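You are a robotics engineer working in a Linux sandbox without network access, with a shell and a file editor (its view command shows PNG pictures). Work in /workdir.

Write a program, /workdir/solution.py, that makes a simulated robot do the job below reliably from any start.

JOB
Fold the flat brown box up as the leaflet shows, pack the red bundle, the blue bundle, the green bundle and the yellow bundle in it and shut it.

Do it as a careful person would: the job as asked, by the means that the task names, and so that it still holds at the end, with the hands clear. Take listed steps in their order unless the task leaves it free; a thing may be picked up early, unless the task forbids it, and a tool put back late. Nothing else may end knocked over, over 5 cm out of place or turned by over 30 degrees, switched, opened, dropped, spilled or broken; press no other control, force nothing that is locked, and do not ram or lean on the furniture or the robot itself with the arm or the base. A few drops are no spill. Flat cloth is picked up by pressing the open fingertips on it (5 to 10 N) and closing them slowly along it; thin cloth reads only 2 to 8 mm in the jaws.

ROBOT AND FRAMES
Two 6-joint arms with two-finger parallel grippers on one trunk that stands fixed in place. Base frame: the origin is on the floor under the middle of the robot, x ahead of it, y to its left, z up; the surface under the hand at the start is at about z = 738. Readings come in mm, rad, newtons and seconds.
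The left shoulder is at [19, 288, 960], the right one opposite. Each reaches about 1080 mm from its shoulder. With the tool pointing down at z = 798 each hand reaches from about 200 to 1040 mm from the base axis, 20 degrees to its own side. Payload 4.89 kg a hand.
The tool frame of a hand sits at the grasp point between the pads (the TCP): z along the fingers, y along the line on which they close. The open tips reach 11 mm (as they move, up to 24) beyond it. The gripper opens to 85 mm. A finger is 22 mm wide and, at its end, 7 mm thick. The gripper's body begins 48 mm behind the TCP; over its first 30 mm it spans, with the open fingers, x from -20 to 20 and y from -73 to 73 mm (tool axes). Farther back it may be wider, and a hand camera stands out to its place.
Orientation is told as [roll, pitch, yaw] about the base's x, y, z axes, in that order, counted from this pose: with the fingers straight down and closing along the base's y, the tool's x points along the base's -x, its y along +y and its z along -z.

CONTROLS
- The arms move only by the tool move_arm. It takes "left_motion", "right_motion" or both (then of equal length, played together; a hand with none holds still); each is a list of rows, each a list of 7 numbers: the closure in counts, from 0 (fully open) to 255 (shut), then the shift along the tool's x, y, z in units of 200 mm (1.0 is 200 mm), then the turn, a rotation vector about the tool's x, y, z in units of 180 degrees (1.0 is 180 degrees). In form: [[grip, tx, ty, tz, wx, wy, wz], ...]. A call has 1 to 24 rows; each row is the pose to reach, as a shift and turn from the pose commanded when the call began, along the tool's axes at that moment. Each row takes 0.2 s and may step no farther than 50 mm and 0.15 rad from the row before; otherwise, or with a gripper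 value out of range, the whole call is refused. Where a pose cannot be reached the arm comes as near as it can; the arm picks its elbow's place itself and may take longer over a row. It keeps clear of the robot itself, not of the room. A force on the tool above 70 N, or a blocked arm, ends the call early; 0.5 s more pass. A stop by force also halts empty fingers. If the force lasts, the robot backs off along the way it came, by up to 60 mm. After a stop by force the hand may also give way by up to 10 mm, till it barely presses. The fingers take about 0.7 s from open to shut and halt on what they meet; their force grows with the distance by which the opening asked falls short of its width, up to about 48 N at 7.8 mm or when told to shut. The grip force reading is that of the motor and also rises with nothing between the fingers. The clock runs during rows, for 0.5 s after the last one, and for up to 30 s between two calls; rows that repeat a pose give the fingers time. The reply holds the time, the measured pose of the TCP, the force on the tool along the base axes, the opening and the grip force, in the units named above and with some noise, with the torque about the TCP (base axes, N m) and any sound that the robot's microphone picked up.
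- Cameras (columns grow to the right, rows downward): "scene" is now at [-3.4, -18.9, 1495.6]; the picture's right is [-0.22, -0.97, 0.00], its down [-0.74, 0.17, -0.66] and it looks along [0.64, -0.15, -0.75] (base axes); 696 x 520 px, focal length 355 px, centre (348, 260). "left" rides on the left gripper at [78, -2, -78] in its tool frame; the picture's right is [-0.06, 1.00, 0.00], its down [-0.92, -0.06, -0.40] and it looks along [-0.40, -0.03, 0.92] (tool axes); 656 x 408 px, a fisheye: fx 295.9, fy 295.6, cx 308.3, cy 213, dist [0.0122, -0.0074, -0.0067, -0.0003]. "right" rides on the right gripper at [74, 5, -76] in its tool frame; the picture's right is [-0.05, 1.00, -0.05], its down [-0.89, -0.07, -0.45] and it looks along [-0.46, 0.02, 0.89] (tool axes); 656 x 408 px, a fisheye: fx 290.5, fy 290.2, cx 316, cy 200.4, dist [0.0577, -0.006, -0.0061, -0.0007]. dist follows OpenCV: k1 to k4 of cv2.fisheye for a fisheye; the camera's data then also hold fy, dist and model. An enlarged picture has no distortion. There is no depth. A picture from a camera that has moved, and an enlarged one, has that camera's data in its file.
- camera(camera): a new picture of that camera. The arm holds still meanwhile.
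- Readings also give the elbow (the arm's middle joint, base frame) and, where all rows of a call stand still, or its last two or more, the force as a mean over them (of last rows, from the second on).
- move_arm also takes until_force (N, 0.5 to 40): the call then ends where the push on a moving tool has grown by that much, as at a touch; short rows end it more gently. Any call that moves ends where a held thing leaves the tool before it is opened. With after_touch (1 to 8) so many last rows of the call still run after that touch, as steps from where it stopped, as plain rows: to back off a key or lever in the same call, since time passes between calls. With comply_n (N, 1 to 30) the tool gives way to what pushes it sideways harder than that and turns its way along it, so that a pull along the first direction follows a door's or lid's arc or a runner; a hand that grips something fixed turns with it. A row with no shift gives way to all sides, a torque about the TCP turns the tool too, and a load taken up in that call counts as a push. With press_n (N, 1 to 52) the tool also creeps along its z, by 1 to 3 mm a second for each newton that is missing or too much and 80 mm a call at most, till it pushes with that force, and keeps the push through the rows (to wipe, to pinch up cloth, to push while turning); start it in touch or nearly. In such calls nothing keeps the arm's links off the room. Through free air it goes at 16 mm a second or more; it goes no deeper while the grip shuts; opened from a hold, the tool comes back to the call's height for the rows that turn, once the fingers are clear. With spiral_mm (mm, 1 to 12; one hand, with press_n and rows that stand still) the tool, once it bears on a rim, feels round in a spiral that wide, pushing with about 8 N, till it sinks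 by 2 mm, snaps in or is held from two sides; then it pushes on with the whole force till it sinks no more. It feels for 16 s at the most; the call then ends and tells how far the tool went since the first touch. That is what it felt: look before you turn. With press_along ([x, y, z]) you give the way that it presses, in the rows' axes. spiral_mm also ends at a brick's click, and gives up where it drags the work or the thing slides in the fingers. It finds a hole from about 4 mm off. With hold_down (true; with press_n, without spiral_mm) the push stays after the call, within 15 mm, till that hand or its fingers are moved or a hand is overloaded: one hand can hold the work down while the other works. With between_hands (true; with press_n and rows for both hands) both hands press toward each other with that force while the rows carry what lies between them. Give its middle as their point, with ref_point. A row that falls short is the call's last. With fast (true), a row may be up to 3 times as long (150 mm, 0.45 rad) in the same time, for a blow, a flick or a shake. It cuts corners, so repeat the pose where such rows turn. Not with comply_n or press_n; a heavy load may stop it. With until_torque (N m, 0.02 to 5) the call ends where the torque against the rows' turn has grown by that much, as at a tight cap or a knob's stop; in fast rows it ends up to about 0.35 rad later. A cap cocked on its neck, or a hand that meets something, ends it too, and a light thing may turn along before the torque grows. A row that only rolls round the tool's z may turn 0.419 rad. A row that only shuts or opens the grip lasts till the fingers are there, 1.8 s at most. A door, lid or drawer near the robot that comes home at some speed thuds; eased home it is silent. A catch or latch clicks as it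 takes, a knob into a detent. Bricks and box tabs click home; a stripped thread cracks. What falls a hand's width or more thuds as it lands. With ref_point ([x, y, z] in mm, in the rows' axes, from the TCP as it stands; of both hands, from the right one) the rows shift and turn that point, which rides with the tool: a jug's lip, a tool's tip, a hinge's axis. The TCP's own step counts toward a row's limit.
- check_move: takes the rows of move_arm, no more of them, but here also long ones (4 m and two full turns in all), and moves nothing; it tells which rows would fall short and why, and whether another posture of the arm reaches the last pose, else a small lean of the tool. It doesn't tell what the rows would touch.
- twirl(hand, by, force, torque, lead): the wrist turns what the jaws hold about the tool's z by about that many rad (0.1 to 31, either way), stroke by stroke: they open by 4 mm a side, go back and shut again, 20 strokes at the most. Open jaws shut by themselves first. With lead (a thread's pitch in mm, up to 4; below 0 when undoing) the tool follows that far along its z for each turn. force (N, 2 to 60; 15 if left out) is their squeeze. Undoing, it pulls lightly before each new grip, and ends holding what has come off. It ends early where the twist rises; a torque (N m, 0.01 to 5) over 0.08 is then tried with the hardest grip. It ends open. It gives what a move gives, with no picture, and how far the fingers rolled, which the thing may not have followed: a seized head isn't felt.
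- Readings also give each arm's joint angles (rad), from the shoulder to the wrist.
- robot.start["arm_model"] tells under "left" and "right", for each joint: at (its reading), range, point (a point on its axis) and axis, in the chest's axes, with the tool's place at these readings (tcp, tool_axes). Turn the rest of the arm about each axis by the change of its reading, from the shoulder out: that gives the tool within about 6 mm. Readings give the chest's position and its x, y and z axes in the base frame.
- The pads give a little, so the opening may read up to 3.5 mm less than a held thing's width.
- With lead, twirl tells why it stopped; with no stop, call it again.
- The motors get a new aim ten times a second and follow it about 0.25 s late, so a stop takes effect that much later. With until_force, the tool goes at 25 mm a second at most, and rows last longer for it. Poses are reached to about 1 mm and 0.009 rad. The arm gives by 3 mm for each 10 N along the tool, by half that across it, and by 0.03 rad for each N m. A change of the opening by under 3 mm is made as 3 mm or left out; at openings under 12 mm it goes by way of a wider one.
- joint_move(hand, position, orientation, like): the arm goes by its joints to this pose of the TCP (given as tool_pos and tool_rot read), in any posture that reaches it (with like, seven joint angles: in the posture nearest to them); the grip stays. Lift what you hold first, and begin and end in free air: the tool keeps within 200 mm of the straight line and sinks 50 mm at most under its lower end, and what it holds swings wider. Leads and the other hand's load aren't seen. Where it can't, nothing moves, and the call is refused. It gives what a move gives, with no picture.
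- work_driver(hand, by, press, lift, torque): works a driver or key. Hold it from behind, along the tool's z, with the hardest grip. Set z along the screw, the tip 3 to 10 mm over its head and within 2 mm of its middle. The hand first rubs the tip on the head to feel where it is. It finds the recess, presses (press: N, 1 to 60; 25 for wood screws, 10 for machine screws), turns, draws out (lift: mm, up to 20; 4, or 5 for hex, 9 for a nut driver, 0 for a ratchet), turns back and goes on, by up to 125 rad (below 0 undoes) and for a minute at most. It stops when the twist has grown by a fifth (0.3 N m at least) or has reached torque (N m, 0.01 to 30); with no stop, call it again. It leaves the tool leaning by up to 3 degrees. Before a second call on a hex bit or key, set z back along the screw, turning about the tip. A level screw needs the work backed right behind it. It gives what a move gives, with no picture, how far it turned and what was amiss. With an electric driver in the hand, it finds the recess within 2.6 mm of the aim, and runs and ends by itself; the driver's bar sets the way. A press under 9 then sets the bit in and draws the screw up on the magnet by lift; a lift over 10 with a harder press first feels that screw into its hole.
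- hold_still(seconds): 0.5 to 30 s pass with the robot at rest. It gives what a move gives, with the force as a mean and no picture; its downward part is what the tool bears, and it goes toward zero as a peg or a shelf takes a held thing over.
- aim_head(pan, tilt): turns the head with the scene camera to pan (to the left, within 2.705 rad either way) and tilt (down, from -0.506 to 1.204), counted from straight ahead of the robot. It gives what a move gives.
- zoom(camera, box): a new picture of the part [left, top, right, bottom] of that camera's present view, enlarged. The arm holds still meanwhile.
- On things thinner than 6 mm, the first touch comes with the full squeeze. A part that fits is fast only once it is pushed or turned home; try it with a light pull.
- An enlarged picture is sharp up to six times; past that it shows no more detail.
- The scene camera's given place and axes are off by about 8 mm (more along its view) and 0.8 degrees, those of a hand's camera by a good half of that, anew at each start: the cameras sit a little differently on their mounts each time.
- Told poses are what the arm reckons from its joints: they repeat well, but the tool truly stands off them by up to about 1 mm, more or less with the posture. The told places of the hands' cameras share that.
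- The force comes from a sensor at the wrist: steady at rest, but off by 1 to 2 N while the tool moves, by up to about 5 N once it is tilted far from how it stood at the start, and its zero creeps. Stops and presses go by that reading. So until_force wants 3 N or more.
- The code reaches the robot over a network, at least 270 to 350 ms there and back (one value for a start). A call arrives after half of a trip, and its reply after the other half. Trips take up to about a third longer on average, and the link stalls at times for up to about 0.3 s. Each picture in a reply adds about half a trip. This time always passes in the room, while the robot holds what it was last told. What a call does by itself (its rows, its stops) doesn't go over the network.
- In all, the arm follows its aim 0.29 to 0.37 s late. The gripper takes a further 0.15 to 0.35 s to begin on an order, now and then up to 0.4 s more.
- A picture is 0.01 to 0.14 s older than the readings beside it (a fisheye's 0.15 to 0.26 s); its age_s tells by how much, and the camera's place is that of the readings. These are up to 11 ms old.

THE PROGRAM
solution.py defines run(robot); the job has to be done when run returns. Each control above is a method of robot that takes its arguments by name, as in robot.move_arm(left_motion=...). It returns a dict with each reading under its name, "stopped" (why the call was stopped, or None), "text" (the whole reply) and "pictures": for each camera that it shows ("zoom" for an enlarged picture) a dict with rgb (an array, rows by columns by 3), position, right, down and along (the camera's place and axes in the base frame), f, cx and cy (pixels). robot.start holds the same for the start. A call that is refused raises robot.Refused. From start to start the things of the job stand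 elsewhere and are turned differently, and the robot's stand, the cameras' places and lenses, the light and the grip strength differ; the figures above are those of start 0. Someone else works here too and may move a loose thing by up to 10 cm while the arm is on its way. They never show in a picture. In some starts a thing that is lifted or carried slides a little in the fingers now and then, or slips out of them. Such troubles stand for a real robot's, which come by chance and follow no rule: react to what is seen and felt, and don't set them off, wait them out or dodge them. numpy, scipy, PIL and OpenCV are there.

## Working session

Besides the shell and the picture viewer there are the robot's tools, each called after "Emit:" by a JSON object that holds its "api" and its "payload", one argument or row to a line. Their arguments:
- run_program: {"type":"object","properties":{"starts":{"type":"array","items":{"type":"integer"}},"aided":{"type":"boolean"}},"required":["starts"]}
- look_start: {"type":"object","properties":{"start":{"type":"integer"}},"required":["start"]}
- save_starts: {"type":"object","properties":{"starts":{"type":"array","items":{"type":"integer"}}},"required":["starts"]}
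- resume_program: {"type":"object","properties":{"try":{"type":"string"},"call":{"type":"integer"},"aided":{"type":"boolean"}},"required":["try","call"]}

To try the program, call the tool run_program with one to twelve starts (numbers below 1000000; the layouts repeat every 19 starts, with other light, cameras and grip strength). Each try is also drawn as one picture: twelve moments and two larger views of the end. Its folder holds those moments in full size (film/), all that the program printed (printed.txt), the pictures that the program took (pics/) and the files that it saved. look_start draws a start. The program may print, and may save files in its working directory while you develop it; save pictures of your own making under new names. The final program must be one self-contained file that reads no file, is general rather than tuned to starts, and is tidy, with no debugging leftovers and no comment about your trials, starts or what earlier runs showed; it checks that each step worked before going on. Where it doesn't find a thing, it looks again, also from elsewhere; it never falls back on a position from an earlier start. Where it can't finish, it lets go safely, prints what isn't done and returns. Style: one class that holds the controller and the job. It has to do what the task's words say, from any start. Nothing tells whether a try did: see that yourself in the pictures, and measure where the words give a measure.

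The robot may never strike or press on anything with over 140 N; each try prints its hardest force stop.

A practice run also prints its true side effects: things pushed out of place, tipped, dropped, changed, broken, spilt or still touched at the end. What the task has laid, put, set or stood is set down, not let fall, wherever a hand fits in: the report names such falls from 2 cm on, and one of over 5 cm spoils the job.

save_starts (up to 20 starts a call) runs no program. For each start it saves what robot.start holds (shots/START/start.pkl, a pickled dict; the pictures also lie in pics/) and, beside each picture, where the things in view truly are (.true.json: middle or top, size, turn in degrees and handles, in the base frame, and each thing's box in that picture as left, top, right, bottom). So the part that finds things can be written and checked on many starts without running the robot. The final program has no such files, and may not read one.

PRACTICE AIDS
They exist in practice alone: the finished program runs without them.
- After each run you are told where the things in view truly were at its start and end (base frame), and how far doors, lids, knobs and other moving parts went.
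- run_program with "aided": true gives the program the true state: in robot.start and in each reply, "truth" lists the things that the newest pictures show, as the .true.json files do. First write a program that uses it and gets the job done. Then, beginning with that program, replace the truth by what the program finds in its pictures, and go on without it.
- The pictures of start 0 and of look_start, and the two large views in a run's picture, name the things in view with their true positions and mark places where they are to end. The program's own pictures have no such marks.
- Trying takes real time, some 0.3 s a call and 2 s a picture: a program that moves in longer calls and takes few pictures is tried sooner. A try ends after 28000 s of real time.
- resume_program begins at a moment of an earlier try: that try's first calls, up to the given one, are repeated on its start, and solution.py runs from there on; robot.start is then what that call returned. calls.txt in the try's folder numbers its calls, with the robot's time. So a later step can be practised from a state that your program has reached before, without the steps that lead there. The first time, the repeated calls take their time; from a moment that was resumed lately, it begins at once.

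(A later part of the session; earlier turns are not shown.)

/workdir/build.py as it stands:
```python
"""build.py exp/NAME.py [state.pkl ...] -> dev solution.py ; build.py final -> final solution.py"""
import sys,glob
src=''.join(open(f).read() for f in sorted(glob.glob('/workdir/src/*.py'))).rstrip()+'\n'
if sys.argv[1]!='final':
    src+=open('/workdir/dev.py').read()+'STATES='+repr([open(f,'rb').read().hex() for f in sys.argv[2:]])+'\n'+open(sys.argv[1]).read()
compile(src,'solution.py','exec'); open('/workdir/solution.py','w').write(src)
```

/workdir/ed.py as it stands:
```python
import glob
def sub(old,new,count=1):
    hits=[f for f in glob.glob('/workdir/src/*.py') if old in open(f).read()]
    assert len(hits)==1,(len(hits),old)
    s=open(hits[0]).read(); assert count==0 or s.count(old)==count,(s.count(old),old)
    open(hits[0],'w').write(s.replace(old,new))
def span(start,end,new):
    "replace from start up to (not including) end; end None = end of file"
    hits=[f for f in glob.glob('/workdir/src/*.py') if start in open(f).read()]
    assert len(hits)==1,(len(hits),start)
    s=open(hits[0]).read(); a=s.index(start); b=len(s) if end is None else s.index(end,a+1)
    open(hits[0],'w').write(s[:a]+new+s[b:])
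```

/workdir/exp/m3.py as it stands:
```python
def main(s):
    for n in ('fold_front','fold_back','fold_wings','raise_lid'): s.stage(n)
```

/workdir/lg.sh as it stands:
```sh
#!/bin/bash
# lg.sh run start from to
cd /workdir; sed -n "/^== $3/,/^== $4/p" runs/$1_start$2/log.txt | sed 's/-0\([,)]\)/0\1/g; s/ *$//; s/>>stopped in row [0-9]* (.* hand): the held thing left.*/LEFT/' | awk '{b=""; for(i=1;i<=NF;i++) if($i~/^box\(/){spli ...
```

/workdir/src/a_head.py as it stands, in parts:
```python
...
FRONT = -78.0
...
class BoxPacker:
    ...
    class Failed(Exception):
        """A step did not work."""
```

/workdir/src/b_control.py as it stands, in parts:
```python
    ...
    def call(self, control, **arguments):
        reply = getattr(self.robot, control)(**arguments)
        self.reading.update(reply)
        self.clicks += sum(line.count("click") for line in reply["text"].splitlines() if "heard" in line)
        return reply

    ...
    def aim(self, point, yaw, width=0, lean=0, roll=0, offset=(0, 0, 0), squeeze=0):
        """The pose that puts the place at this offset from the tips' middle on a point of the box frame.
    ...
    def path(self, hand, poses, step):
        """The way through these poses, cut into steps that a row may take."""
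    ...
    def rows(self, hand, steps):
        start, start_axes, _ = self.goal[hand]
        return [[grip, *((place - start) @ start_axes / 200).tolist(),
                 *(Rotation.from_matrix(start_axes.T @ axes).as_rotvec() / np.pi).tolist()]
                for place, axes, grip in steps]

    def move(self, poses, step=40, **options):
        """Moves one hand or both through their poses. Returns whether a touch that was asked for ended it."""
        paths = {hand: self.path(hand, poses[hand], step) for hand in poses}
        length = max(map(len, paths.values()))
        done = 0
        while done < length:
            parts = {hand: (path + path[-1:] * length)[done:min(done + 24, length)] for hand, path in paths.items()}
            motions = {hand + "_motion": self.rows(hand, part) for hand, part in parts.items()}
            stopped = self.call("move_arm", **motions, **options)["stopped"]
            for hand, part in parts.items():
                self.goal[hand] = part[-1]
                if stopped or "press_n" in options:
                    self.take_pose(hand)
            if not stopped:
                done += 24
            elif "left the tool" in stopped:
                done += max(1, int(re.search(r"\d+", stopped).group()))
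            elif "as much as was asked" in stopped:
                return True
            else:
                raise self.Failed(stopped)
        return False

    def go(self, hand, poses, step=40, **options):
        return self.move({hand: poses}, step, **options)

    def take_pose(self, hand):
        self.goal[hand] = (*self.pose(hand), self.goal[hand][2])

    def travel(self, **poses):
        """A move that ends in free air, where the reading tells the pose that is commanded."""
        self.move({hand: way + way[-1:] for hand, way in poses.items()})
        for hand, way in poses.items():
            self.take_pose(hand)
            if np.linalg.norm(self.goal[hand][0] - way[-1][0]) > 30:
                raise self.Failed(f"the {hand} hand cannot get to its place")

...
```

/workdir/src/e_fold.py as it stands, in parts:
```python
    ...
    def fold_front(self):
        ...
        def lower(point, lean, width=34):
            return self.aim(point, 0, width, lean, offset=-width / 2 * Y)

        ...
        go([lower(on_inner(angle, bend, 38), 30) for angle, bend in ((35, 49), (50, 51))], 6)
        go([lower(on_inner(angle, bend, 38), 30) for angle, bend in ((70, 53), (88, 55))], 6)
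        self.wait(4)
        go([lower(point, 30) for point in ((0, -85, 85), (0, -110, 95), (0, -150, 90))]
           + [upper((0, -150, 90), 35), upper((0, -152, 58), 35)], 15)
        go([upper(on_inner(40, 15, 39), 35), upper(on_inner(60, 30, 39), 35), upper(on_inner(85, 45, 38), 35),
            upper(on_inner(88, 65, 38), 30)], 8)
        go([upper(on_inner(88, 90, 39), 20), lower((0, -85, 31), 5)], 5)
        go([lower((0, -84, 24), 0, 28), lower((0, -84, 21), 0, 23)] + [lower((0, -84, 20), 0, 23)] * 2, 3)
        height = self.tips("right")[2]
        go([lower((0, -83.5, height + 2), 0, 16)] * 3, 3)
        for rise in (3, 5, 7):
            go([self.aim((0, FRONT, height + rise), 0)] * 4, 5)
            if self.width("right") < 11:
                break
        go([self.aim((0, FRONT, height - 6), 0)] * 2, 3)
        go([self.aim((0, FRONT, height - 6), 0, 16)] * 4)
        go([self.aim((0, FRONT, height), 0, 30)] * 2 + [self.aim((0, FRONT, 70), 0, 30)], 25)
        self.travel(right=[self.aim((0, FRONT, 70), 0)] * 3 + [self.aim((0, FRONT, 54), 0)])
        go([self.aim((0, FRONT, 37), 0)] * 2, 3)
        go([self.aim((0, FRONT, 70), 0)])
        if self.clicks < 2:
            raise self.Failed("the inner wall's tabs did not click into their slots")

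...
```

```bash
cd /workdir; echo ------; cat exp/e24.py; echo -----; cat exp/e26.py
```

```text
------
def main(robot):
    s=Job(robot); s.frame([484.6,111.6,738],7.57)
    N=('back wall','lid','lid flap','left lid wing','right lid wing')
    s.go('left',[s.P((-80,280,80),-90),s.P((0,320,80),0)])
    s.fold('left',(0,277.4),Y,35,0,'lid flap',105,15)
    s.call('aim_head',pan=0.15,tilt=0.95)
    s.unhold('right',100)
    s.hold_floor('right',(0,15),f=25); s.track()
    h='left'; H=V(0,81.5,1.5)
    def pt(a,w,up=0): return s.P(H+rot('x',a)@(V(-91,225,16+up)-H),90,w,rot('x',a-50))
    s.air(h,[s.P((-40,280,110),90,30),pt(0,30,60),pt(0,30)])
    s.go(h,[pt(0,0)]*3)
    s.go(h,[pt(a,0) for a in range(6,91,6)]); s.st('90',h,*N)
    s.call('hold_still',seconds=4)
    s.go(h,[pt(a,0) for a in range(84,53,-6)]+[pt(54,30)]*4+[pt(54,30,50)]); s.st('rel',h,*N)
    s.go(h,[s.P((-60,170,260),90,30),s.P((0,300,260),90,40,rot('x',-40))])
    h='right'; s.unhold(h,100); s.track()
    for c,yaw,x in (((639,-168,751),-31,63),((707,-208,751),173,21),((696,-357,751),179,-21)):
        c=s.L(c); yaw=yaw-7.6-90; yaw=(yaw+180)%180-180
        s.air(h,[s.P((0,-60,130),-90,60),s.P((*c[:2],130),yaw,60),s.P((*c[:2],6),yaw,60)])
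        P,R=s.cmd[h];g=cnt(20); s.go(h,[(P+Z*4,R,g)]*3)
        q=lambda p,yaw: (*s.P(p,yaw,26)[:2],g)
        s.go(h,[q((*c[:2],110),yaw),q((x,0,110),-90),q((x,0,9),-90)])
        P,R=s.cmd[h]; s.go(h,[(P,R,cnt(33))]*3+[(P+Z*100,R)])
    k=dict(yaw=-90,w=36,lean=rot('x',55))
    s.air(h,[s.P((0,-10,100),**k),s.P((0,-10,48),**k)]); s.go(h,[s.P((0,-10,33),**k)],step=3); s.st('hold',h)
    h='left'; H=V(0,81.5,1.5); u=lambda a: V(0,*cs(a)); L=rot('x',-55)
    def pt(b,l,r=100,off=13): return s.P(H+43.2*u(b)+r*u(b+l)+off*u(b+l-90),90,40,L,11*Z)
    s.air(h,[pt(33,0,200),pt(33,0,122)])
    s.go(h,[pt(b,0,122-(b-40)*.44) for b in range(40,91,10)]+[pt(90,a) for a in range(11,45,11)],step=25); s.st('44',h,*N)
    s.go('right',[s.P((0,-20,55),**k),s.P((0,-100,70),**k),s.P((0,-115,60),**k)]); s.st('off','right',*N)
    s.go(h,[pt(90,54),pt(90,64)],step=10); s.st('64',h,*N); s.track(); print('CALLS',s.n)
    gd=lambda l,f,c=25: s.P(H+43.2*u(90)+152.8*u(90+l)+c*u(90+l+f)+1.5*u(l+f),-90,40,rot('x',30),11*Y)
    s.air('right',[s.P((0,-125,85),-90,40,rot('x',30))])
    for f in (60,80,100): s.go('right',[gd(64,f)],step=5); s.st('guide','right',*N)
    s.snap('a',s.W((0,0,50)),160)
    for l in (69,74,78): s.move(left=[pt(90,l)],right=[gd(l,102,21)],step=4,until_force=20); s.st(l,h,*N)
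    s.snap('b',s.W((0,0,50)),160)
    s.go('right',[s.P((0,-110,60),-90,40,rot('x',30))]); s.st('off','right',*N)
    s.go(h,[pt(90,a) for a in (84,88)],step=4,until_force=15); s.st('lid',h,*N)
    s.go(h,[pt(90,90,off=7)]*5,step=3); s.st('press',h,*N)
    s.call('hold_still',seconds=6)
    s.go(h,[pt(90,90,100,off=120)]*2,step=10); s.st('up',h,*N)
    s.call('hold_still',seconds=10); s.st('up',h,*N)
    s.snap('c',s.W((0,0,50)),160)
-----
def main(robot):
    s=Job(robot); s.frame([485.4,111.2,738],7.43)
    N=('back wall','lid','lid flap')
    k=dict(yaw=-90,w=36,lean=rot('x',55))
    pl=lambda lean,z,y=-79: s.P((0,y,z),0,0,rot('x',lean),-6.5*Y)
    h='right'
    s.air(h,[s.P((0,-20,70),**k),s.P((0,-80,100),**k),pl(58,90),pl(58,52)])
    s.go(h,[pl(58,37)]*2,step=3); s.st('plant',h); print('CALLS',s.n)
    h='left'; H=V(0,81.5,1.5); u=lambda a: V(0,*cs(a)); L=rot('x',-55)
    def pt(b,l,r=100,off=13): return s.P(H+43.2*u(b)+r*u(b+l)+off*u(b+l-90),90,40,L,11*Z)
    s.air(h,[pt(33,0,200),pt(33,0,122)])
    s.go(h,[pt(b,0,122-(b-40)*.44) for b in range(40,91,10)]+[pt(90,a) for a in range(12,63,10)],step=25); s.st('62',h,*N); s.st('  ','right')
    s.snap('a',s.W((0,-50,70)),120); print('CALLS',s.n)
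    for a in (45,36,28,20): s.go('right',[pl(b,37) for b in (a+6,a+3,a)]); s.st('lean%d'%a,'right',*N)
    s.snap('b',s.W((0,-50,70)),120)
    for l,a in ((66,21),(70,23),(74,27),(78,32),(81,38)): s.move(left=[pt(90,l-2),pt(90,l)],right=[pl(a,37)],step=4); s.st(l,h,*N); s.st('  ','right')
    s.snap('c',s.W((0,-50,70)),120)
    s.go('right',[pl(40,50),pl(40,55,-130)],step=10); s.st('off','right',*N)
    s.go(h,[pt(90,a) for a in (84,88)],step=4,until_force=15); s.st('lid',h,*N)
    s.go(h,[pt(90,90,off=7)]*5,step=3); s.st('press',h,*N)
    s.call('hold_still',seconds=6)
    s.go(h,[pt(90,90,100,off=120)]*2,step=10); s.st('up',h,*N)
    s.call('hold_still',seconds=10); s.st('up',h,*N)
    s.snap('d',s.W((0,0,50)),160)
```

```bash
cd /workdir && ./lg.sh 050 2 fold_front fold_back; ls runs | tail -20; grep -n "def front" -A40 steps.py | head -90
```

```text
== fold_front call 94 t 226.5
95 r(0,-180,80)F(1,0,0)w0 box(1.8,0.1,-0.2)-0.4
fit ['l'] [95] box(1.1,0.2,-0.2)-0.3
97 r(0,-185,7)F(0,-1,0)w0 
98 r(1,-176,1)F(1,-13,7)w0 
99 r(0,-164,32)F(2,-11,4)w0 iw=16 top=25 
100 r(0,-163,32)F(2,-10,4)w0 top=27 
101 r(0,-187,30)F(0,1,0)w0 iw=4 top=10 box(1.4,1.3,-0.2)-0.4
102 r(0,-176,28)F(0,0,1)w34 
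fit ['l'] [35] box(1.5,1.0,-0.2)-0.3
104 r(0,-145,30)F(1,-7,2)w35 iw=12 top=22 
105 r(0,-127,57)F(4,-3,-1)w34 iw=14 top=26 fw=21 
106 r(1,-93,82)F(0,-4,3)w34 top=29 fw=50 fs=86 nfe=84 ffe=83 ns=87 
107 r(1,-42,81)F(3,-2,4)w34 fw=91 ffe=92 nfe=90 
108 r(1,-42,81)F(3,-2,5)w34 
109 r(-1,-171,45)F(1,1,1)w34 iw=5 top=14 fw=50 nfe=84 ffe=83 
110 r(0,-73,56)F(0,-3,4)w34 iw=14 top=37 fw=91 nfe=93 ffe=93 
111 r(1,-67,35)F(1,0,6)w35 top=93 fs=90 ns=90 
112 r(1,-70,24)F(-1,0,1)w23 top=98 iw=44  LEFT
113 r(1,-74,25)F(5,6,-5)w17 iw=60 fw=88 nfe=90 ffe=90 
114 r(1,-75,25)F(4,10,-6)w16 top=90 iw=71 
115 r(1,-75,25)F(3,9,-10)w16 
116 r(1,-75,26)F(4,8,-12)w16 top=88 iw=75 box(1.5,-0.3,-0.2)-0.5t1
117 r(1,-76,25)F(-3,3,15)w16 
118 r(1,-76,22)F(1,4,9)w17 top=84 iw=80 
119 r(0,-78,69)F(1,0,0)w29 iw=44 top=56 fw=52 nfe=88 ffe=86 
120 r(0,-78,54)F(0,0,1)w0 iw=48 top=61 
121 r(0,-77,45)F(-3,-3,27)w0 iw=55 top=67 ffe=89 
122 r(0,-78,69)F(0,0,0)w0 iw=44 top=56 ffe=86 
EXC ~~~~^^^
File "solution.py", line 715, in main
for n in ('fold_front','fold_back','fold_wings','raise_lid'): s.stage(n)
~~~~~~~^^^
File "solution.py", line 702, in stage
getattr(s, name)(*a)
~~~~~~~~~~~~~~~~^^^^
File "solution.py", line 586, in fold_front
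raise self.Failed("the inner wall's tabs did not click into their slots")
<run_path>.BoxPacker.Failed: the inner wall's tabs did not click into their slots

END call 122 t 294.6 {'fs': 90, 'fbe': 81, 'ffe': 86, 'ns': 90, 'nbe': 81, 'nfe': 88, 'iw': 44, 'top': 56, 'fw': 52}
034_start0
035_start0
036_start0
037_start0
038_start0
039_start0
040_start0
041_start0
042_start0
043_start0
044_start0
045_start0
046_start15
046_start2
046_start8
047_start17
047_start2
048_start2
049_start2
050_start2
```

```bash
cd /workdir && cat exp/front.py; echo ----; cat exp/e12.py; echo ----; tail -30 runs/027_start0/log.txt | cut -c1-220; echo; tail -30 runs/028_start0/log.txt | cut -c1-220; grep -n "def P" -A10 lib.py
```

```text
def front(s,skip=False):
    h='right';N=('front wall','wall top','inner wall','right side','right front ear','left front ear')
    hinge=V(0,-124.6,0);o=-Y;r=47.9;k=dict(yaw=0,d=-6.5*o);top=75
    if not skip: s.air(h,[s.P(hinge+o*(r+6)+Z*70,**k),s.P(hinge+o*(r+6)+Z*6,**k)])
    q=r-7
    s.go(h,[s.P(hinge+o*(r+4),**k),s.P(hinge+o*r-Z*0.3,**k)]+[s.P(hinge+o*q-Z*0.8,**k)]*3,step=4); s.st('edge',h,*N)
    s.go(h,[s.P(hinge+o*(r*cs(a)[0]+(q-r)*(1-a/105))+Z*((r-2)*cs(a)[1]-0.8),**k) for a in (11,22,33,44)],step=9); s.st('pried',h,*N)
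    s.call('hold_still',seconds=3)
    s.go(h,[s.P(hinge+o*(r+8)+Z*35,**k)],step=10); s.st('rel',h,*N); s.track()
    u=lambda a: V(0,-cs(a)[0],cs(a)[1]); H=V(0,-81.5,1.5)
    C=lambda a,b,r: H+43.1*u(a)+6.9*u(a+b-min(30,b/2))+(r-6.9)*u(a+b)+1.5*u(a+b-90)
    F=lambda a,r: H+r*u(a)+1.5*u(a-90)
    lo=lambda p,l,w=64: s.P(p,0,w,rot('x',l),-w/2*Y)
    s.air(h,[lo((0,-215,45),10),lo((0,-190,20),30),lo((0,-182,8),30)])
    s.go(h,[lo((0,-175,5.5),30),lo((0,-168,6),30),lo(C(0,35,38),30),lo(C(12,45,26),30),lo(F(35,56),30)],step=6); s.st('30',h,*N)
    s.go(h,[lo(F(50,48),30),lo(F(65,40),30),lo(F(78,36),30),lo(F(88,36),30)],step=6); s.st('90',h,*N)
    s.snap('a',s.W((0,-60,50)),150)
    s.call('hold_still',seconds=2)
    roll(s)
def roll(s):
    h='right';N=('front wall','wall top','inner wall','right side','right front ear','left front ear')
    u=lambda a: V(0,-cs(a)[0],cs(a)[1]); H=V(0,-81.5,1.5)
    C=lambda a,b,r: H+43.1*u(a)+6.9*u(a+b-min(30,b/2))+(r-6.9)*u(a+b)+1.5*u(a+b-90)
    F=lambda a,r: H+r*u(a)+1.5*u(a-90)
    lo=lambda p,l,w=64: s.P(p,0,w,rot('x',l),-w/2*Y)
    s.go(h,[lo(F(60,38),30),lo(F(30,45),35),lo((0,-170,28),35),lo((0,-232,45),35),lo((0,-215,30),35,34),lo((0,-205,27),35,34)],step=15); s.st('rel',h,*N)
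    up=lambda p,l,w=34: s.P(p,0,w,rot('x',l),(w/2+6.5)*Y)
    s.go(h,[up(C(40,20,36),35),up(C(60,35,36),35),up(C(85,45,34),35),up(C(88,65,32),30)],step=8); s.st('p2',h,*N)
    s.go(h,[up(C(88,90,34),20)],step=5); s.st('p2',h,*N)
    s.go(h,[lo((0,-85,30),5,34)],step=5); s.st('p2',h,*N)
    s.snap('b',s.W((0,-60,50)),150)
    s.go(h,[lo((0,-84,22),0,30),lo((0,-84,16),0,24)],step=3); s.st('p2',h,*N)
    s.go(h,[lo((0,-83.5,12),0,w) for w in (20,16,12)]+[s.P((0,-78,12-0.0),0,0)]*4,step=5); s.st('shut',h,*N)
    s.snap('c',s.W((0,-60,50)),150)
    s.go(h,[s.P((0,-78,12),0,30)]*3+[s.P((0,-78,70),0,30),s.P((0,-200,100),0,30)],step=25); s.st('open',h,*N)
    s.snap('d',s.W((0,-60,50)),150)
    s.angles()
----
def run(robot):
    s=Job(robot); s.frame([483.4,111.2,738],8.06)
    h='right';N=('front wall','wall top','inner wall','right side','right front ear','left front ear')
    lo=lambda p,l,w=64: s.P(p,0,w,rot('x',l),-w/2*Y)
    s.cmd[h]=lo((0,-85,30),5,34)[:2]
    s.go(h,[lo((0,-84,22),0,30),lo((0,-84,16),0,26)],step=3); s.st('p2',h,*N)
    s.go(h,[lo((0,-83.5,14),0,22)]*3,step=3); s.st('p2',h,*N)
    s.go(h,[lo((0,-83.5,16),0,16)]*3,step=3); s.st('p2',h,*N)
    s.go(h,[s.P((0,-78,17),0,0)]*4,step=5); s.st('shut',h,*N); print(s.last['right_grasp_force'])
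    s.go(h,[s.P((0,-78,8),0,0)]*2,step=3); s.st('down',h,*N)
    s.go(h,[s.P((0,-78,14),0,16)]*3); s.st('open',h,*N)
    s.go(h,[s.P((0,-78,14),0,30)]*3+[s.P((0,-78,70),0,30),s.P((0,-200,100),0,30)],step=25); s.st('open',h,*N)
    s.snap('d',s.W((0,-60,50)),150)
    s.angles()
----
[1] rel t=172.3 r [   0.8 -190.2   35.4] F[-0.7 -0.8 -0.6] w33.8 fw=42.2 wt=11.1 iw=4.2 rs=84.7 rfe=81.4 lfe=82.4 box[ 0.6 -0.3  2. ] 8.0 t0
[2] p2 t=176.6 r [  0.5 -78.3  53.3] F[-0.1 -4.1  4.3] w33.8 fw=90.8 wt=37.0 iw=14.7 rs=83.6 rfe=93.2 lfe=94.2 box[ 0.6 -0.3  2. ] 8.0 t0
[3] p2 t=178.3 r [  0.2 -71.5  45.2] F[ 0.5 -1.6  4.9] w34.6 fw=91.0 wt=64.8 iw=14.7 rs=84.8 rfe=97.6 lfe=97.5 box[ 0.6 -0.3  2. ] 8.0 t0
[4] p2 t=179.9 r [  0.4 -66.5  34.9] F[ 0.6 -1.4  5.8] w35.3 fw=90.7 wt=94.3 iw=14.1 rs=90.0 rfe=94.0 lfe=94.0 box[ 0.6 -0.3  2. ] 8.0 t0
   >> 7 stopped in row 7 (right hand): the held thing left the tool; the commanded pose is now the | 
[7] p2 t=183.7 r [  0.8 -71.4  20.6] F[ 0.1 -0.8 -0.4] w23.0 fw=90.6 wt=98.1 iw=50.1 rs=90.6 rfe=92.3 lfe=92.3 box[ 0.6 -0.3  2. ] 8.0 t0
[8] shut t=186.3 r [  1.1 -74.4  18.7] F[-4.1  6.1 14.8] w18.7 fw=88.5 wt=93.8 iw=65.5 rs=90.6 rfe=89.5 lfe=89.5 box[ 0.6 -0.3  2. ] 8.0 t0
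[10] open t=191.9 r [   0.7 -200.5   99.7] F[ 0.3  0.3 -0.1] w30.2 fw=52.1 wt=55.3 iw=38.3 rs=88.7 rfe=86.2 lfe=87.7 box[ 0.6 -0.3  2. ] 8.0 t0
    {'inner wall': 38.3, 'wall top': 55.3, 'front wall': 52.1, 'back wall': 0.0, 'left front ear': 87.7, 'right back ear': 81.6, 'right front ear': 86.2, 'left back ear': 81.5, 'right side': 88.7, 'left side': 90.6}

   >> 1 stopped in row 7 (right hand): the held thing left the tool; the commanded pose is now the | 
[1] p2 t=184.2 r [  0.3 -71.   19.3] F[-0.5  3.5  0.1] w26.6 fw=88.1 wt=96.9 iw=48.7 rs=90.6 rfe=89.5 lfe=89.5 box[ 0.6 -0.3  2. ] 8.0 t0
   >> 2 stopped in row 4 (right hand): the held thing left the tool; the commanded pose is now the | 
[2] p2 t=186.2 r [  1.  -72.6  16.9] F[-1.4 -0.5 -0.3] w22.7 fw=88.5 wt=97.5 iw=56.5 rs=90.6 rfe=89.5 lfe=89.5 box[ 0.6 -0.3  2. ] 8.0 t0
[3] p2 t=188.4 r [  0.7 -73.8  17. ] F[ 0.   5.2 -0.6] w19.4 fw=88.5 wt=92.5 iw=67.2 rs=90.6 rfe=89.5 lfe=89.5 box[ 0.6 -0.3  2. ] 8.0 t0
[4] shut t=190.2 r [  0.8 -78.6  18.2] F[ 0.5 -0.3  2.9] w9.4 fw=90.0 wt=71.1 iw=109.1 rs=90.5 rfe=89.6 lfe=89.6 box[ 0.6 -0.3  2. ] 8.0 t0
46.3
[5] down t=192.0 r [  0.9 -78.6  18.1] F[-5.8 -2.6 22.8] w9.4 fw=90.2 wt=71.4 iw=108.8 rs=90.5 rfe=89.7 lfe=89.7 box[ 0.6 -0.3  2. ] 8.0 t0
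[6] open t=193.6 r [  0.2 -78.7  13.2] F[ 0.  -0.7 -0.5] w15.8 fw=89.5 wt=76.7 iw=102.1 rs=90.4 rfe=89.6 lfe=89.6 box[ 0.6 -0.3  2. ] 8.0 t0
[7] open t=197.4 r [  -0.6 -200.2   99.9] F[-0.2  0.4 -0.2] w29.9 fw=89.5 wt=78.0 iw=100.8 rs=90.4 rfe=89.6 lfe=89.6 box[ 0.6 -0.3  2. ] 8.0 t0
    {'wall top': 78.1, 'inner wall': 100.7, 'front wall': 89.5, 'back wall': 0.0, 'left front ear': 89.6, 'right front ear': 89.6, 'right back ear': 81.6, 'left back ear': 81.5, 'right side': 90.4, 'left side': 90.6}
```

```bash
cd /workdir && python3 - <<'E'
from ed import *
span('''        go([lower((0, -84, 24), 0, 28)''','''        self.travel(right=[self.aim((0, FRONT, 70), 0)] * 3''','''        go([lower((0, -84, 22), 0, 30)], 3)
        for height in (11, 9, 10):
            go([lower((0, -84, height), 0, 29)] * 3, 3)
            for rise, width in ((1, 22), (2.5, 16)):
                go([lower((0, -83.5, height + rise), 0, width)] * 3)
            go([self.aim((0, FRONT, height + 4), 0)] * 4)
            if self.width("right") < 11:
                break
        go([self.aim((0, FRONT, 9), 0)] * 2, 3)
        go([self.aim((0, FRONT, 9), 0, 16)] * 4)
        go([self.aim((0, FRONT, 14), 0, 30)] * 2 + [self.aim((0, FRONT, 70), 0, 30)], 25)
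''')
span('''        done = 0
        while done < length:''','''    def go(self''','''        done = slips = 0
        while done < length:
            parts = {hand: (path + path[-1:] * length)[done:min(done + 24, length)] for hand, path in paths.items()}
            motions = {hand + "_motion": self.rows(hand, part) for hand, part in parts.items()}
            stopped = self.call("move_arm", **motions, **options)["stopped"]
            for hand, part in parts.items():
                self.goal[hand] = part[-1]
                if stopped or "press_n" in options:
                    self.take_pose(hand)
            if not stopped:
                done += 24
            elif "left the tool" in stopped and slips < 12:
                slips += 1
                done += max(0, int(re.search(r"\\d+", stopped).group()) - 2)
            elif "as much as was asked" in stopped:
                return True
            else:
                raise self.Failed(stopped)
        return False

''')
E
sed -n '112,113p' runs/050_start2/calls.txt | cut -c1-300; python3 build.py exp/m3.py runs/047_start2/state_94.pkl
```

```text
112 273.9 s move_arm
113 276.4 s move_arm
```

Emit:
{"api": "resume_program", "payload": {
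  "try": "047_start2",
  "call": 94,
  "aided": true
}}

```text
start 2: the program ran to its end; ended at 482 s after 92 calls; force stops 0; side effects: none; picture: runs/051_start2/film.png
truly, at the start (base frame, mm): flat brown box middle [549.0, -45.0, 732.0], turned -7.0 degrees; red bundle middle [520.0, -274.0, 744.0], turned -94.0 degrees; flat brown box inside top [549.0, -43.0, 733.0], turned -7.0 degrees; blue bundle middle [361.0, -310.0, 744.0], turned -75.0 degrees; green bundle middle [495.0, -478.0, 744.0], turned 2.0 degrees; yellow bundle middle [461.0, -381.0, 744.0], turned -100.0 degrees; flat brown box back wall middle [562.0, 57.0, 732.0], turned to -0.0 degrees (shut 90.0, open 0.0); flat brown box right side middle [666.0, -60.0, 732.0], turned to 0.0 degrees (shut 90.0, open 0.0); flat brown box front wall middle [536.0, -148.0, 732.0], turned to -0.0 degrees (shut 90.0, open 0.0); flat brown box left side middle [432.0, -30.0, 732.0], turned to 0.0 degrees (shut 90.0, open 0.0); flat brown box right back ear middle [679.0, 41.0, 732.0], turned to 0.0 degrees (shut 90.0, open 0.0); flat brown box wall top middle [533.0, -172.0, 732.0], turned to -0.0 degrees (shut 90.0, open 0.0); flat brown box left back ear middle [445.0, 72.0, 732.0], turned to 0.0 degrees (shut 90.0, open 0.0); flat brown box right front ear middle [653.0, -165.0, 732.0], turned to -0.0 degrees (shut 90.0, open 0.0); flat brown box inner wall middle [530.0, -196.0, 732.0], turned to 0.0 degrees (shut 90.0, open 0.0); flat brown box left front ear middle [419.0, -135.0, 732.0], turned to -0.0 degrees (shut 90.0, open 0.0)
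truly, at the end (base frame, mm): flat brown box middle [413.0, -31.0, 732.0], turned -11.0 degrees; red bundle middle [520.0, -274.0, 744.0], turned -94.0 degrees; flat brown box inside top [413.0, -30.0, 733.0], turned -11.0 degrees; blue bundle middle [361.0, -310.0, 744.0], turned -75.0 degrees; flat brown box wall top middle [398.0, -108.0, 775.0], turned to 89.9 degrees (shut 90.0, open 0.0); flat brown box inner wall middle [398.0, -105.0, 754.0], turned to 89.2 degrees (shut 90.0, open 0.0); flat brown box front wall middle [397.0, -112.0, 753.0], turned to 89.3 degrees (shut 90.0, open 0.0); flat brown box right side middle [508.0, -50.0, 753.0], turned to 89.2 degrees (shut 90.0, open 0.0); flat brown box right back ear middle [500.0, 33.0, 754.0], turned to 84.6 degrees (shut 90.0, open 0.0); flat brown box back wall middle [432.0, 65.0, 746.0], turned to 39.5 degrees (shut 90.0, open 0.0); flat brown box left side middle [318.0, -12.0, 753.0], turned to 89.1 degrees (shut 90.0, open 0.0); flat brown box lid flap middle [457.0, 187.0, 885.0], turned to 45.0 degrees (shut 90.0, open 0.0); flat brown box left back ear middle [358.0, 62.0, 754.0], turned to 84.5 degrees (shut 90.0, open 0.0); flat brown box lid middle [446.0, 134.0, 814.0], turned to 5.7 degrees (shut 90.0, open 0.0); flat brown box right lid wing middle [533.0, 107.0, 827.0], turned to 97.3 degrees (shut 90.0, open 0.0); flat brown box left lid wing middle [355.0, 143.0, 827.0], turned to 93.6 degrees (shut 90.0, open 0.0)
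truly, parts that move: flat brown box back wall turns from 90 (shut) to 0 (open) degrees: -0 at the start, -0 to 86.7 on the way, 39.5 at the end; flat brown box right side turns from 90 (shut) to 0 (open) degrees: 0 at the start, 0 to 90.7 on the way, 89.2 at the end; flat brown box front wall turns from 90 (shut) to 0 (open) degrees: -0 at the start, -0 to 90.8 on the way, 89.3 at the end; flat brown box left side turns from 90 (shut) to 0 (open) degrees: 0 at the start, 0 to 91 on the way, 89.1 at the end; flat brown box right back ear turns from 90 (shut) to 0 (open) degrees: 0 at the start, 0 to 89.3 on the way, 84.6 at the end; flat brown box wall top turns from 90 (shut) to 0 (open) degrees: -0 at the start, -0 to 98.8 on the way, 89.9 at the end; flat brown box left back ear turns from 90 (shut) to 0 (open) degrees: 0 at the start, 0 to 84.5 on the way, 84.5 at the end; flat brown box right front ear turns from 90 (shut) to 0 (open) degrees: -0 at the start, -0 to 94.1 on the way, 89.5 at the end
```

```bash
cd /workdir && ./lg.sh 051 2 fold_front END | tail -n +17
```

```text
110 r(0,-73,56)F(1,-3,5)w34 iw=14 top=37 fw=91 nfe=93 ffe=93 
111 r(0,-67,35)F(1,0,6)w35 top=94 fs=90 ns=90 
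112 r(0,-67,27)F(-1,-1,4)w31 top=98 iw=35  LEFT
113 r(0,-68,24)F(-1,3,9)w31 iw=43 
114 r(0,-68,18)F(-5,0,24)w31 iw=56 nfe=90 ffe=90 
115 r(1,-70,21)F(-4,-1,28)w24 
116 r(1,-73,22)F(-5,1,27)w19 
117 r(1,-74,22)F(-4,8,23)w18 top=95 iw=64 fw=88 
118 r(0,-70,9)F(1,0,4)w29 iw=56 
119 r(0,-71,8)F(2,5,1)w24 iw=65 
120 r(0,-76,10)F(0,0,-1)w16 iw=98 top=80  LEFT
121 r(0,-76,12)F(1,0,0)w16  >>heard: click, click
122 r(0,-77,12)F(5,0,0)w9 iw=100 
123 r(0,-77,12)F(3,1,10)w9 
124 r(0,-78,9)F(0,0,0)w16 
125 r(0,-78,70)F(1,0,-1)w30 
126 r(0,-79,54)F(0,0,1)w0 box(2.6,0.6,-0.2)-0.3
127 r(0,-77,46)F(-3,-1,24)w0 top=90 iw=89 fw=91 
128 r(0,-78,70)F(1,0,-1)w0 
== fold_back call 128 t 306.9
129 l(3,24,81)F(-2,2,0)w39 
130 l(0,306,226)F(-3,2,0)w60 r(0,-78,70)F(0,0,0)w30 
131 r(0,-78,22)F(0,-1,0)w10 
132 r(0,-90,21)F(1,1,1)w10 box(1.4,-9.2,0.8)-0.1t29
133 l(0,238,187)F(-3,3,1)w3 box(1.4,-17.3,0.8)-0.1t30
134 l(0,83,208)F(-1,2,0)w3 r(0,-78,22)F(0,-1,1)w10 flap=-6 lid=30 box(1.5,0.1,-0.2)-0.2t1
135 l(0,276,13)F(1,-1,1)w3 flap=98 lid=0 
136 l(0,276,13)F(0,1,1)w3 
137 l(0,318,71)F(-2,2,0)w16 flap=45 lid=4 
138 r(0,-78,130)F(0,-1,-1)w40 
== fold_wings call 138 t 349.6
139 l(120,281,130)F(-1,1,-1)w0 r(0,0,141)F(1,-1,1)w40 
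140 r(-1,168,109)F(1,0,0)w40 bw=3 
141 r(1,168,49)F(1,1,0)w40 
142 r(1,168,11)F(1,1,1)w40 box(1.4,0.6,2.8)-0.1t7 touch
143 r(1,168,10)F(-4,-3,41)w41 box(1.4,0.6,2.8)-0.1t7
144 l(50,216,125)F(-1,1,0)w0 box(1.4,0.6,2.8)-0.1t7
fit ['l'] [70] box(-0.6,0.2,2.8)-0.1t7
146 l(-139,220,7)F(0,1,0)w0 box(-0.6,0.2,2.8)-0.1t7
147 l(-131,220,-1)F(-18,0,4)w0 box(-0.6,0.2,2.8)-0.1t7
148 l(-119,220,26)F(-15,1,8)w0 nwing=52 box(-0.6,0.2,2.8)-0.1t7
149 l(-118,220,27)F(-14,1,8)w0 box(-0.6,0.2,2.8)-0.1t7
150 l(-141,220,26)F(0,0,0)w0 nwing=26 box(-0.6,0.2,2.8)-0.1t7
151 l(50,215,125)F(-2,1,0)w0 box(-0.6,0.2,2.8)-0.1t7
fit ['l'] [66] box(-0.3,0.4,2.8)-0.0t7
153 l(-110,220,87)F(-1,0,-1)w48 box(-0.3,0.4,2.8)-0.0t7
154 l(-111,220,5)F(-1,1,0)w48 box(-0.3,0.4,2.8)-0.0t7
155 l(-42,220,11)F(-3,0,4)w48 nwing=164 box(-0.3,0.4,2.8)-0.0t7
156 l(-42,220,11)F(-3,0,3)w48 box(-0.3,0.4,2.8)-0.0t7
157 l(-84,220,26)F(0,1,0)w48 nwing=98 box(-0.1,0.4,2.8)-0.2t7
158 l(50,215,124)F(-1,1,-1)w0 box(-0.1,0.4,2.8)-0.2t7
fit ['l'] [62] box(-0.2,0.2,2.8)-0.2t7
160 l(139,221,7)F(-1,1,0)w0 box(-0.2,0.2,2.8)-0.2t7
161 l(131,220,0)F(15,-1,0)w0 box(-0.2,0.2,2.8)-0.2t7
162 l(118,220,27)F(10,-1,4)w0 fwing=53 box(-0.2,0.2,2.8)-0.2t7
163 l(118,220,28)F(9,0,4)w0 box(-0.1,0.4,2.8)+0.1t7
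164 l(142,220,26)F(-1,1,-1)w0 fwing=26 box(-0.1,0.4,2.8)+0.1t7
165 l(50,215,125)F(-1,1,0)w0 box(-0.1,0.4,2.8)+0.1t7
fit ['l'] [55] box(0.6,0.8,2.8)+0.5t7
167 l(110,220,87)F(-1,0,0)w48 box(0.9,0.8,2.8)+0.6t7
168 l(110,220,4)F(-1,1,0)w48 box(0.9,0.8,2.8)+0.6t7
169 l(42,220,11)F(-1,2,4)w48 fwing=163 box(0.9,0.8,2.8)+0.6t7
170 l(41,220,11)F(-1,2,4)w48 box(0.9,0.8,2.8)+0.6t7
171 l(84,221,26)F(-1,1,0)w48 fwing=97 box(0.9,0.8,2.8)+0.6t7
172 l(84,220,86)F(-1,1,-1)w48 box(0.9,0.8,2.8)+0.6t7
== raise_lid call 172 t 441.0
173 l(-32,300,133)F(-1,2,0)w30 box(0.9,0.8,2.8)+0.6t7
174 l(-91,225,16)F(-2,3,0)w30 box(0.9,0.8,2.8)+0.6t7
175 l(-93,225,16)F(-9,5,1)w3 nwing=93 box(0.9,0.8,2.8)+0.6t7
176 r(-2,170,106)F(2,0,-1)w40 box(-6.1,-2.7,2.8)-2.1t7 LEFT
177 r(-2,168,130)F(1,0,-1)w40 box(-6.1,-2.7,2.8)-2.1t7
178 r(1,15,110)F(2,0,0)w40 box(-6.0,-2.7,2.8)-2.1t7
179 r(0,15,39)F(2,0,1)w40 box(-6.1,-2.4,2.8)-2.0t7
180 r(0,15,10)F(1,0,2)w40 bw=-0  touch
181 r(0,15,10)F(0,-1,24)w41 
182 l(-92,68,145)F(-8,3,-2)w3 bw=86 fbe=89 box(-4.0,-3.9,-0.2)-2.3
183 l(-92,67,145)F(-7,3,-2)w3 
184 l(-90,114,156)F(-1,1,-1)w30 bw=40 fbe=85 nbe=84 
185 l(0,299,260)F(-2,2,0)w40 
186 r(1,16,121)F(2,1,0)w40 box(-5.2,-4.0,-0.2)-2.3
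END call 186 t 482.0 {'fs': 90, 'fbe': 85, 'ffe': 90, 'ns': 90, 'nbe': 84, 'nfe': 90, 'iw': 89, 'top': 90, 'fw': 91, 'flap': 45, 'lid': 4, 'bw': 40, 'nwing': 93, 'fwing': 97}
```

```bash
cd /workdir; ls runs/001*/ runs/002*/ | head -30; ls tmp | head -50
```

```text
runs/002_start0/:
calls.txt
film
film.png
pics
printed.txt
solution.py
a.png
b.png
m.png
m0.png
m1.png
m2.png
rect.png
t1.py
t2.py
t3.py
t4.py
t5.py
tab.py
v1.pyls: cannot access 'runs/001*/': No such file or directory
```

View /workdir/runs/051_start2/film.png

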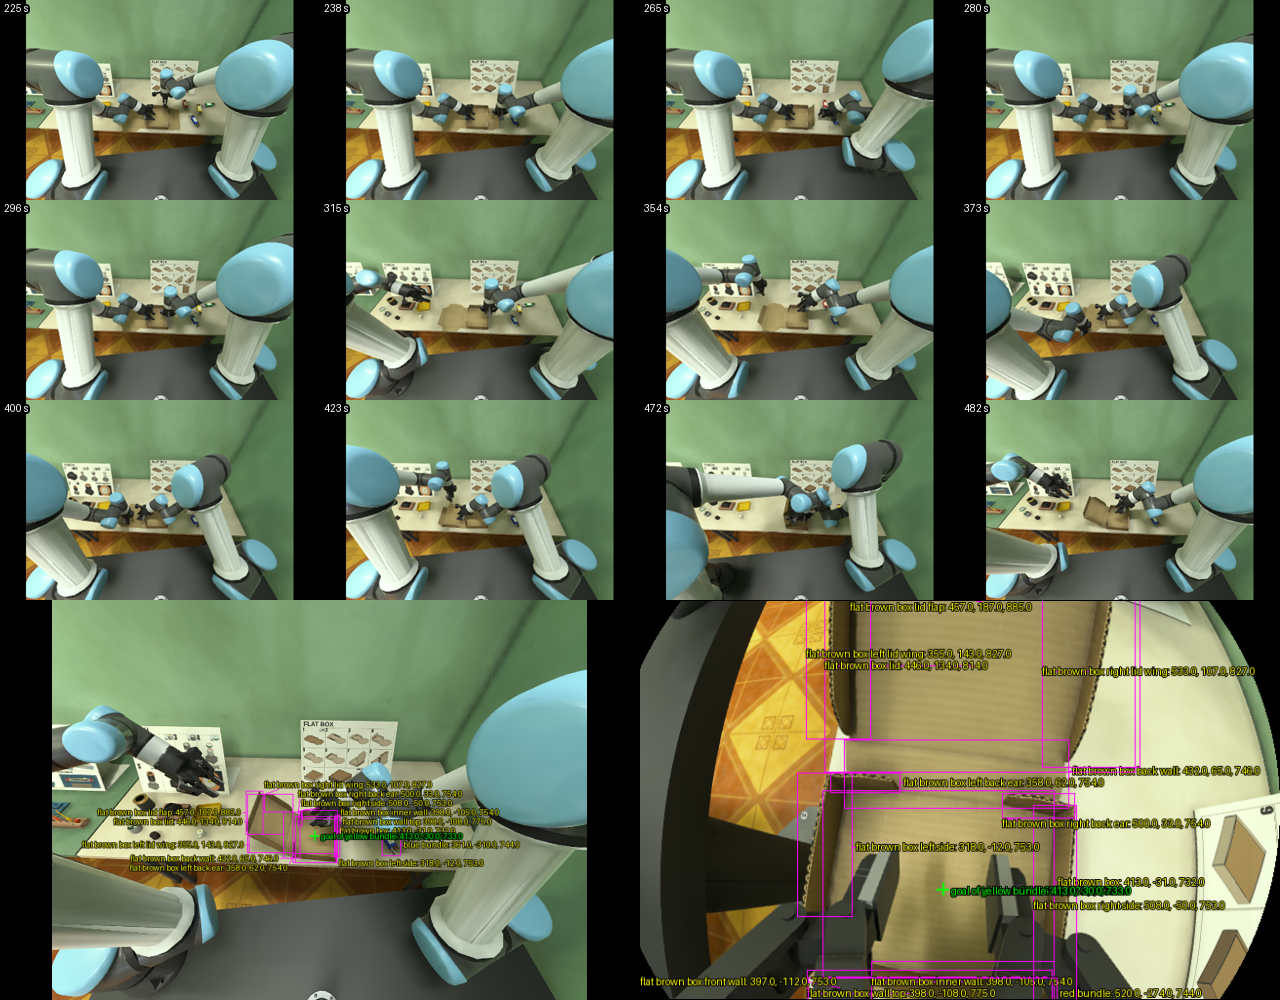

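```bash
cd /workdir && ls runs | head -8; ls runs/002_start0/pics runs/003_start0/ runs/003_start0/pics 2>/dev/null | head -40; ls survey | head
```

```text
002_start0
003_start0
004_start0
005_start0
006_start0
007_start0
008_start0
009_start0
runs/002_start0/pics:
000_left.json
000_left.png
000_right.json
000_right.png
000_scene.json
000_scene.png
003_scene.json
003_scene.png
004_zoom.json
004_zoom.png
005_zoom.json
005_zoom.png
006_zoom.json
006_zoom.png
007_zoom.json
007_zoom.png
008_zoom.json
008_zoom.png
009_zoom.json
009_zoom.png
010_zoom.json
010_zoom.png
011_zoom.json
011_zoom.png
012_zoom.json
012_zoom.png
014_zoom.json
014_zoom.png
015_zoom.json
015_zoom.png
016_zoom.json
016_zoom.png
018_left.json
018_left.png
019_zoom.json
019_zoom.png
021_zoom.json
021_zoom.png
022_zoom.json
0.pkl
1.pkl
14.pkl
16.pkl
17.pkl
18.pkl
5.pkl
6.pkl
7.pkl
8.pkl
```

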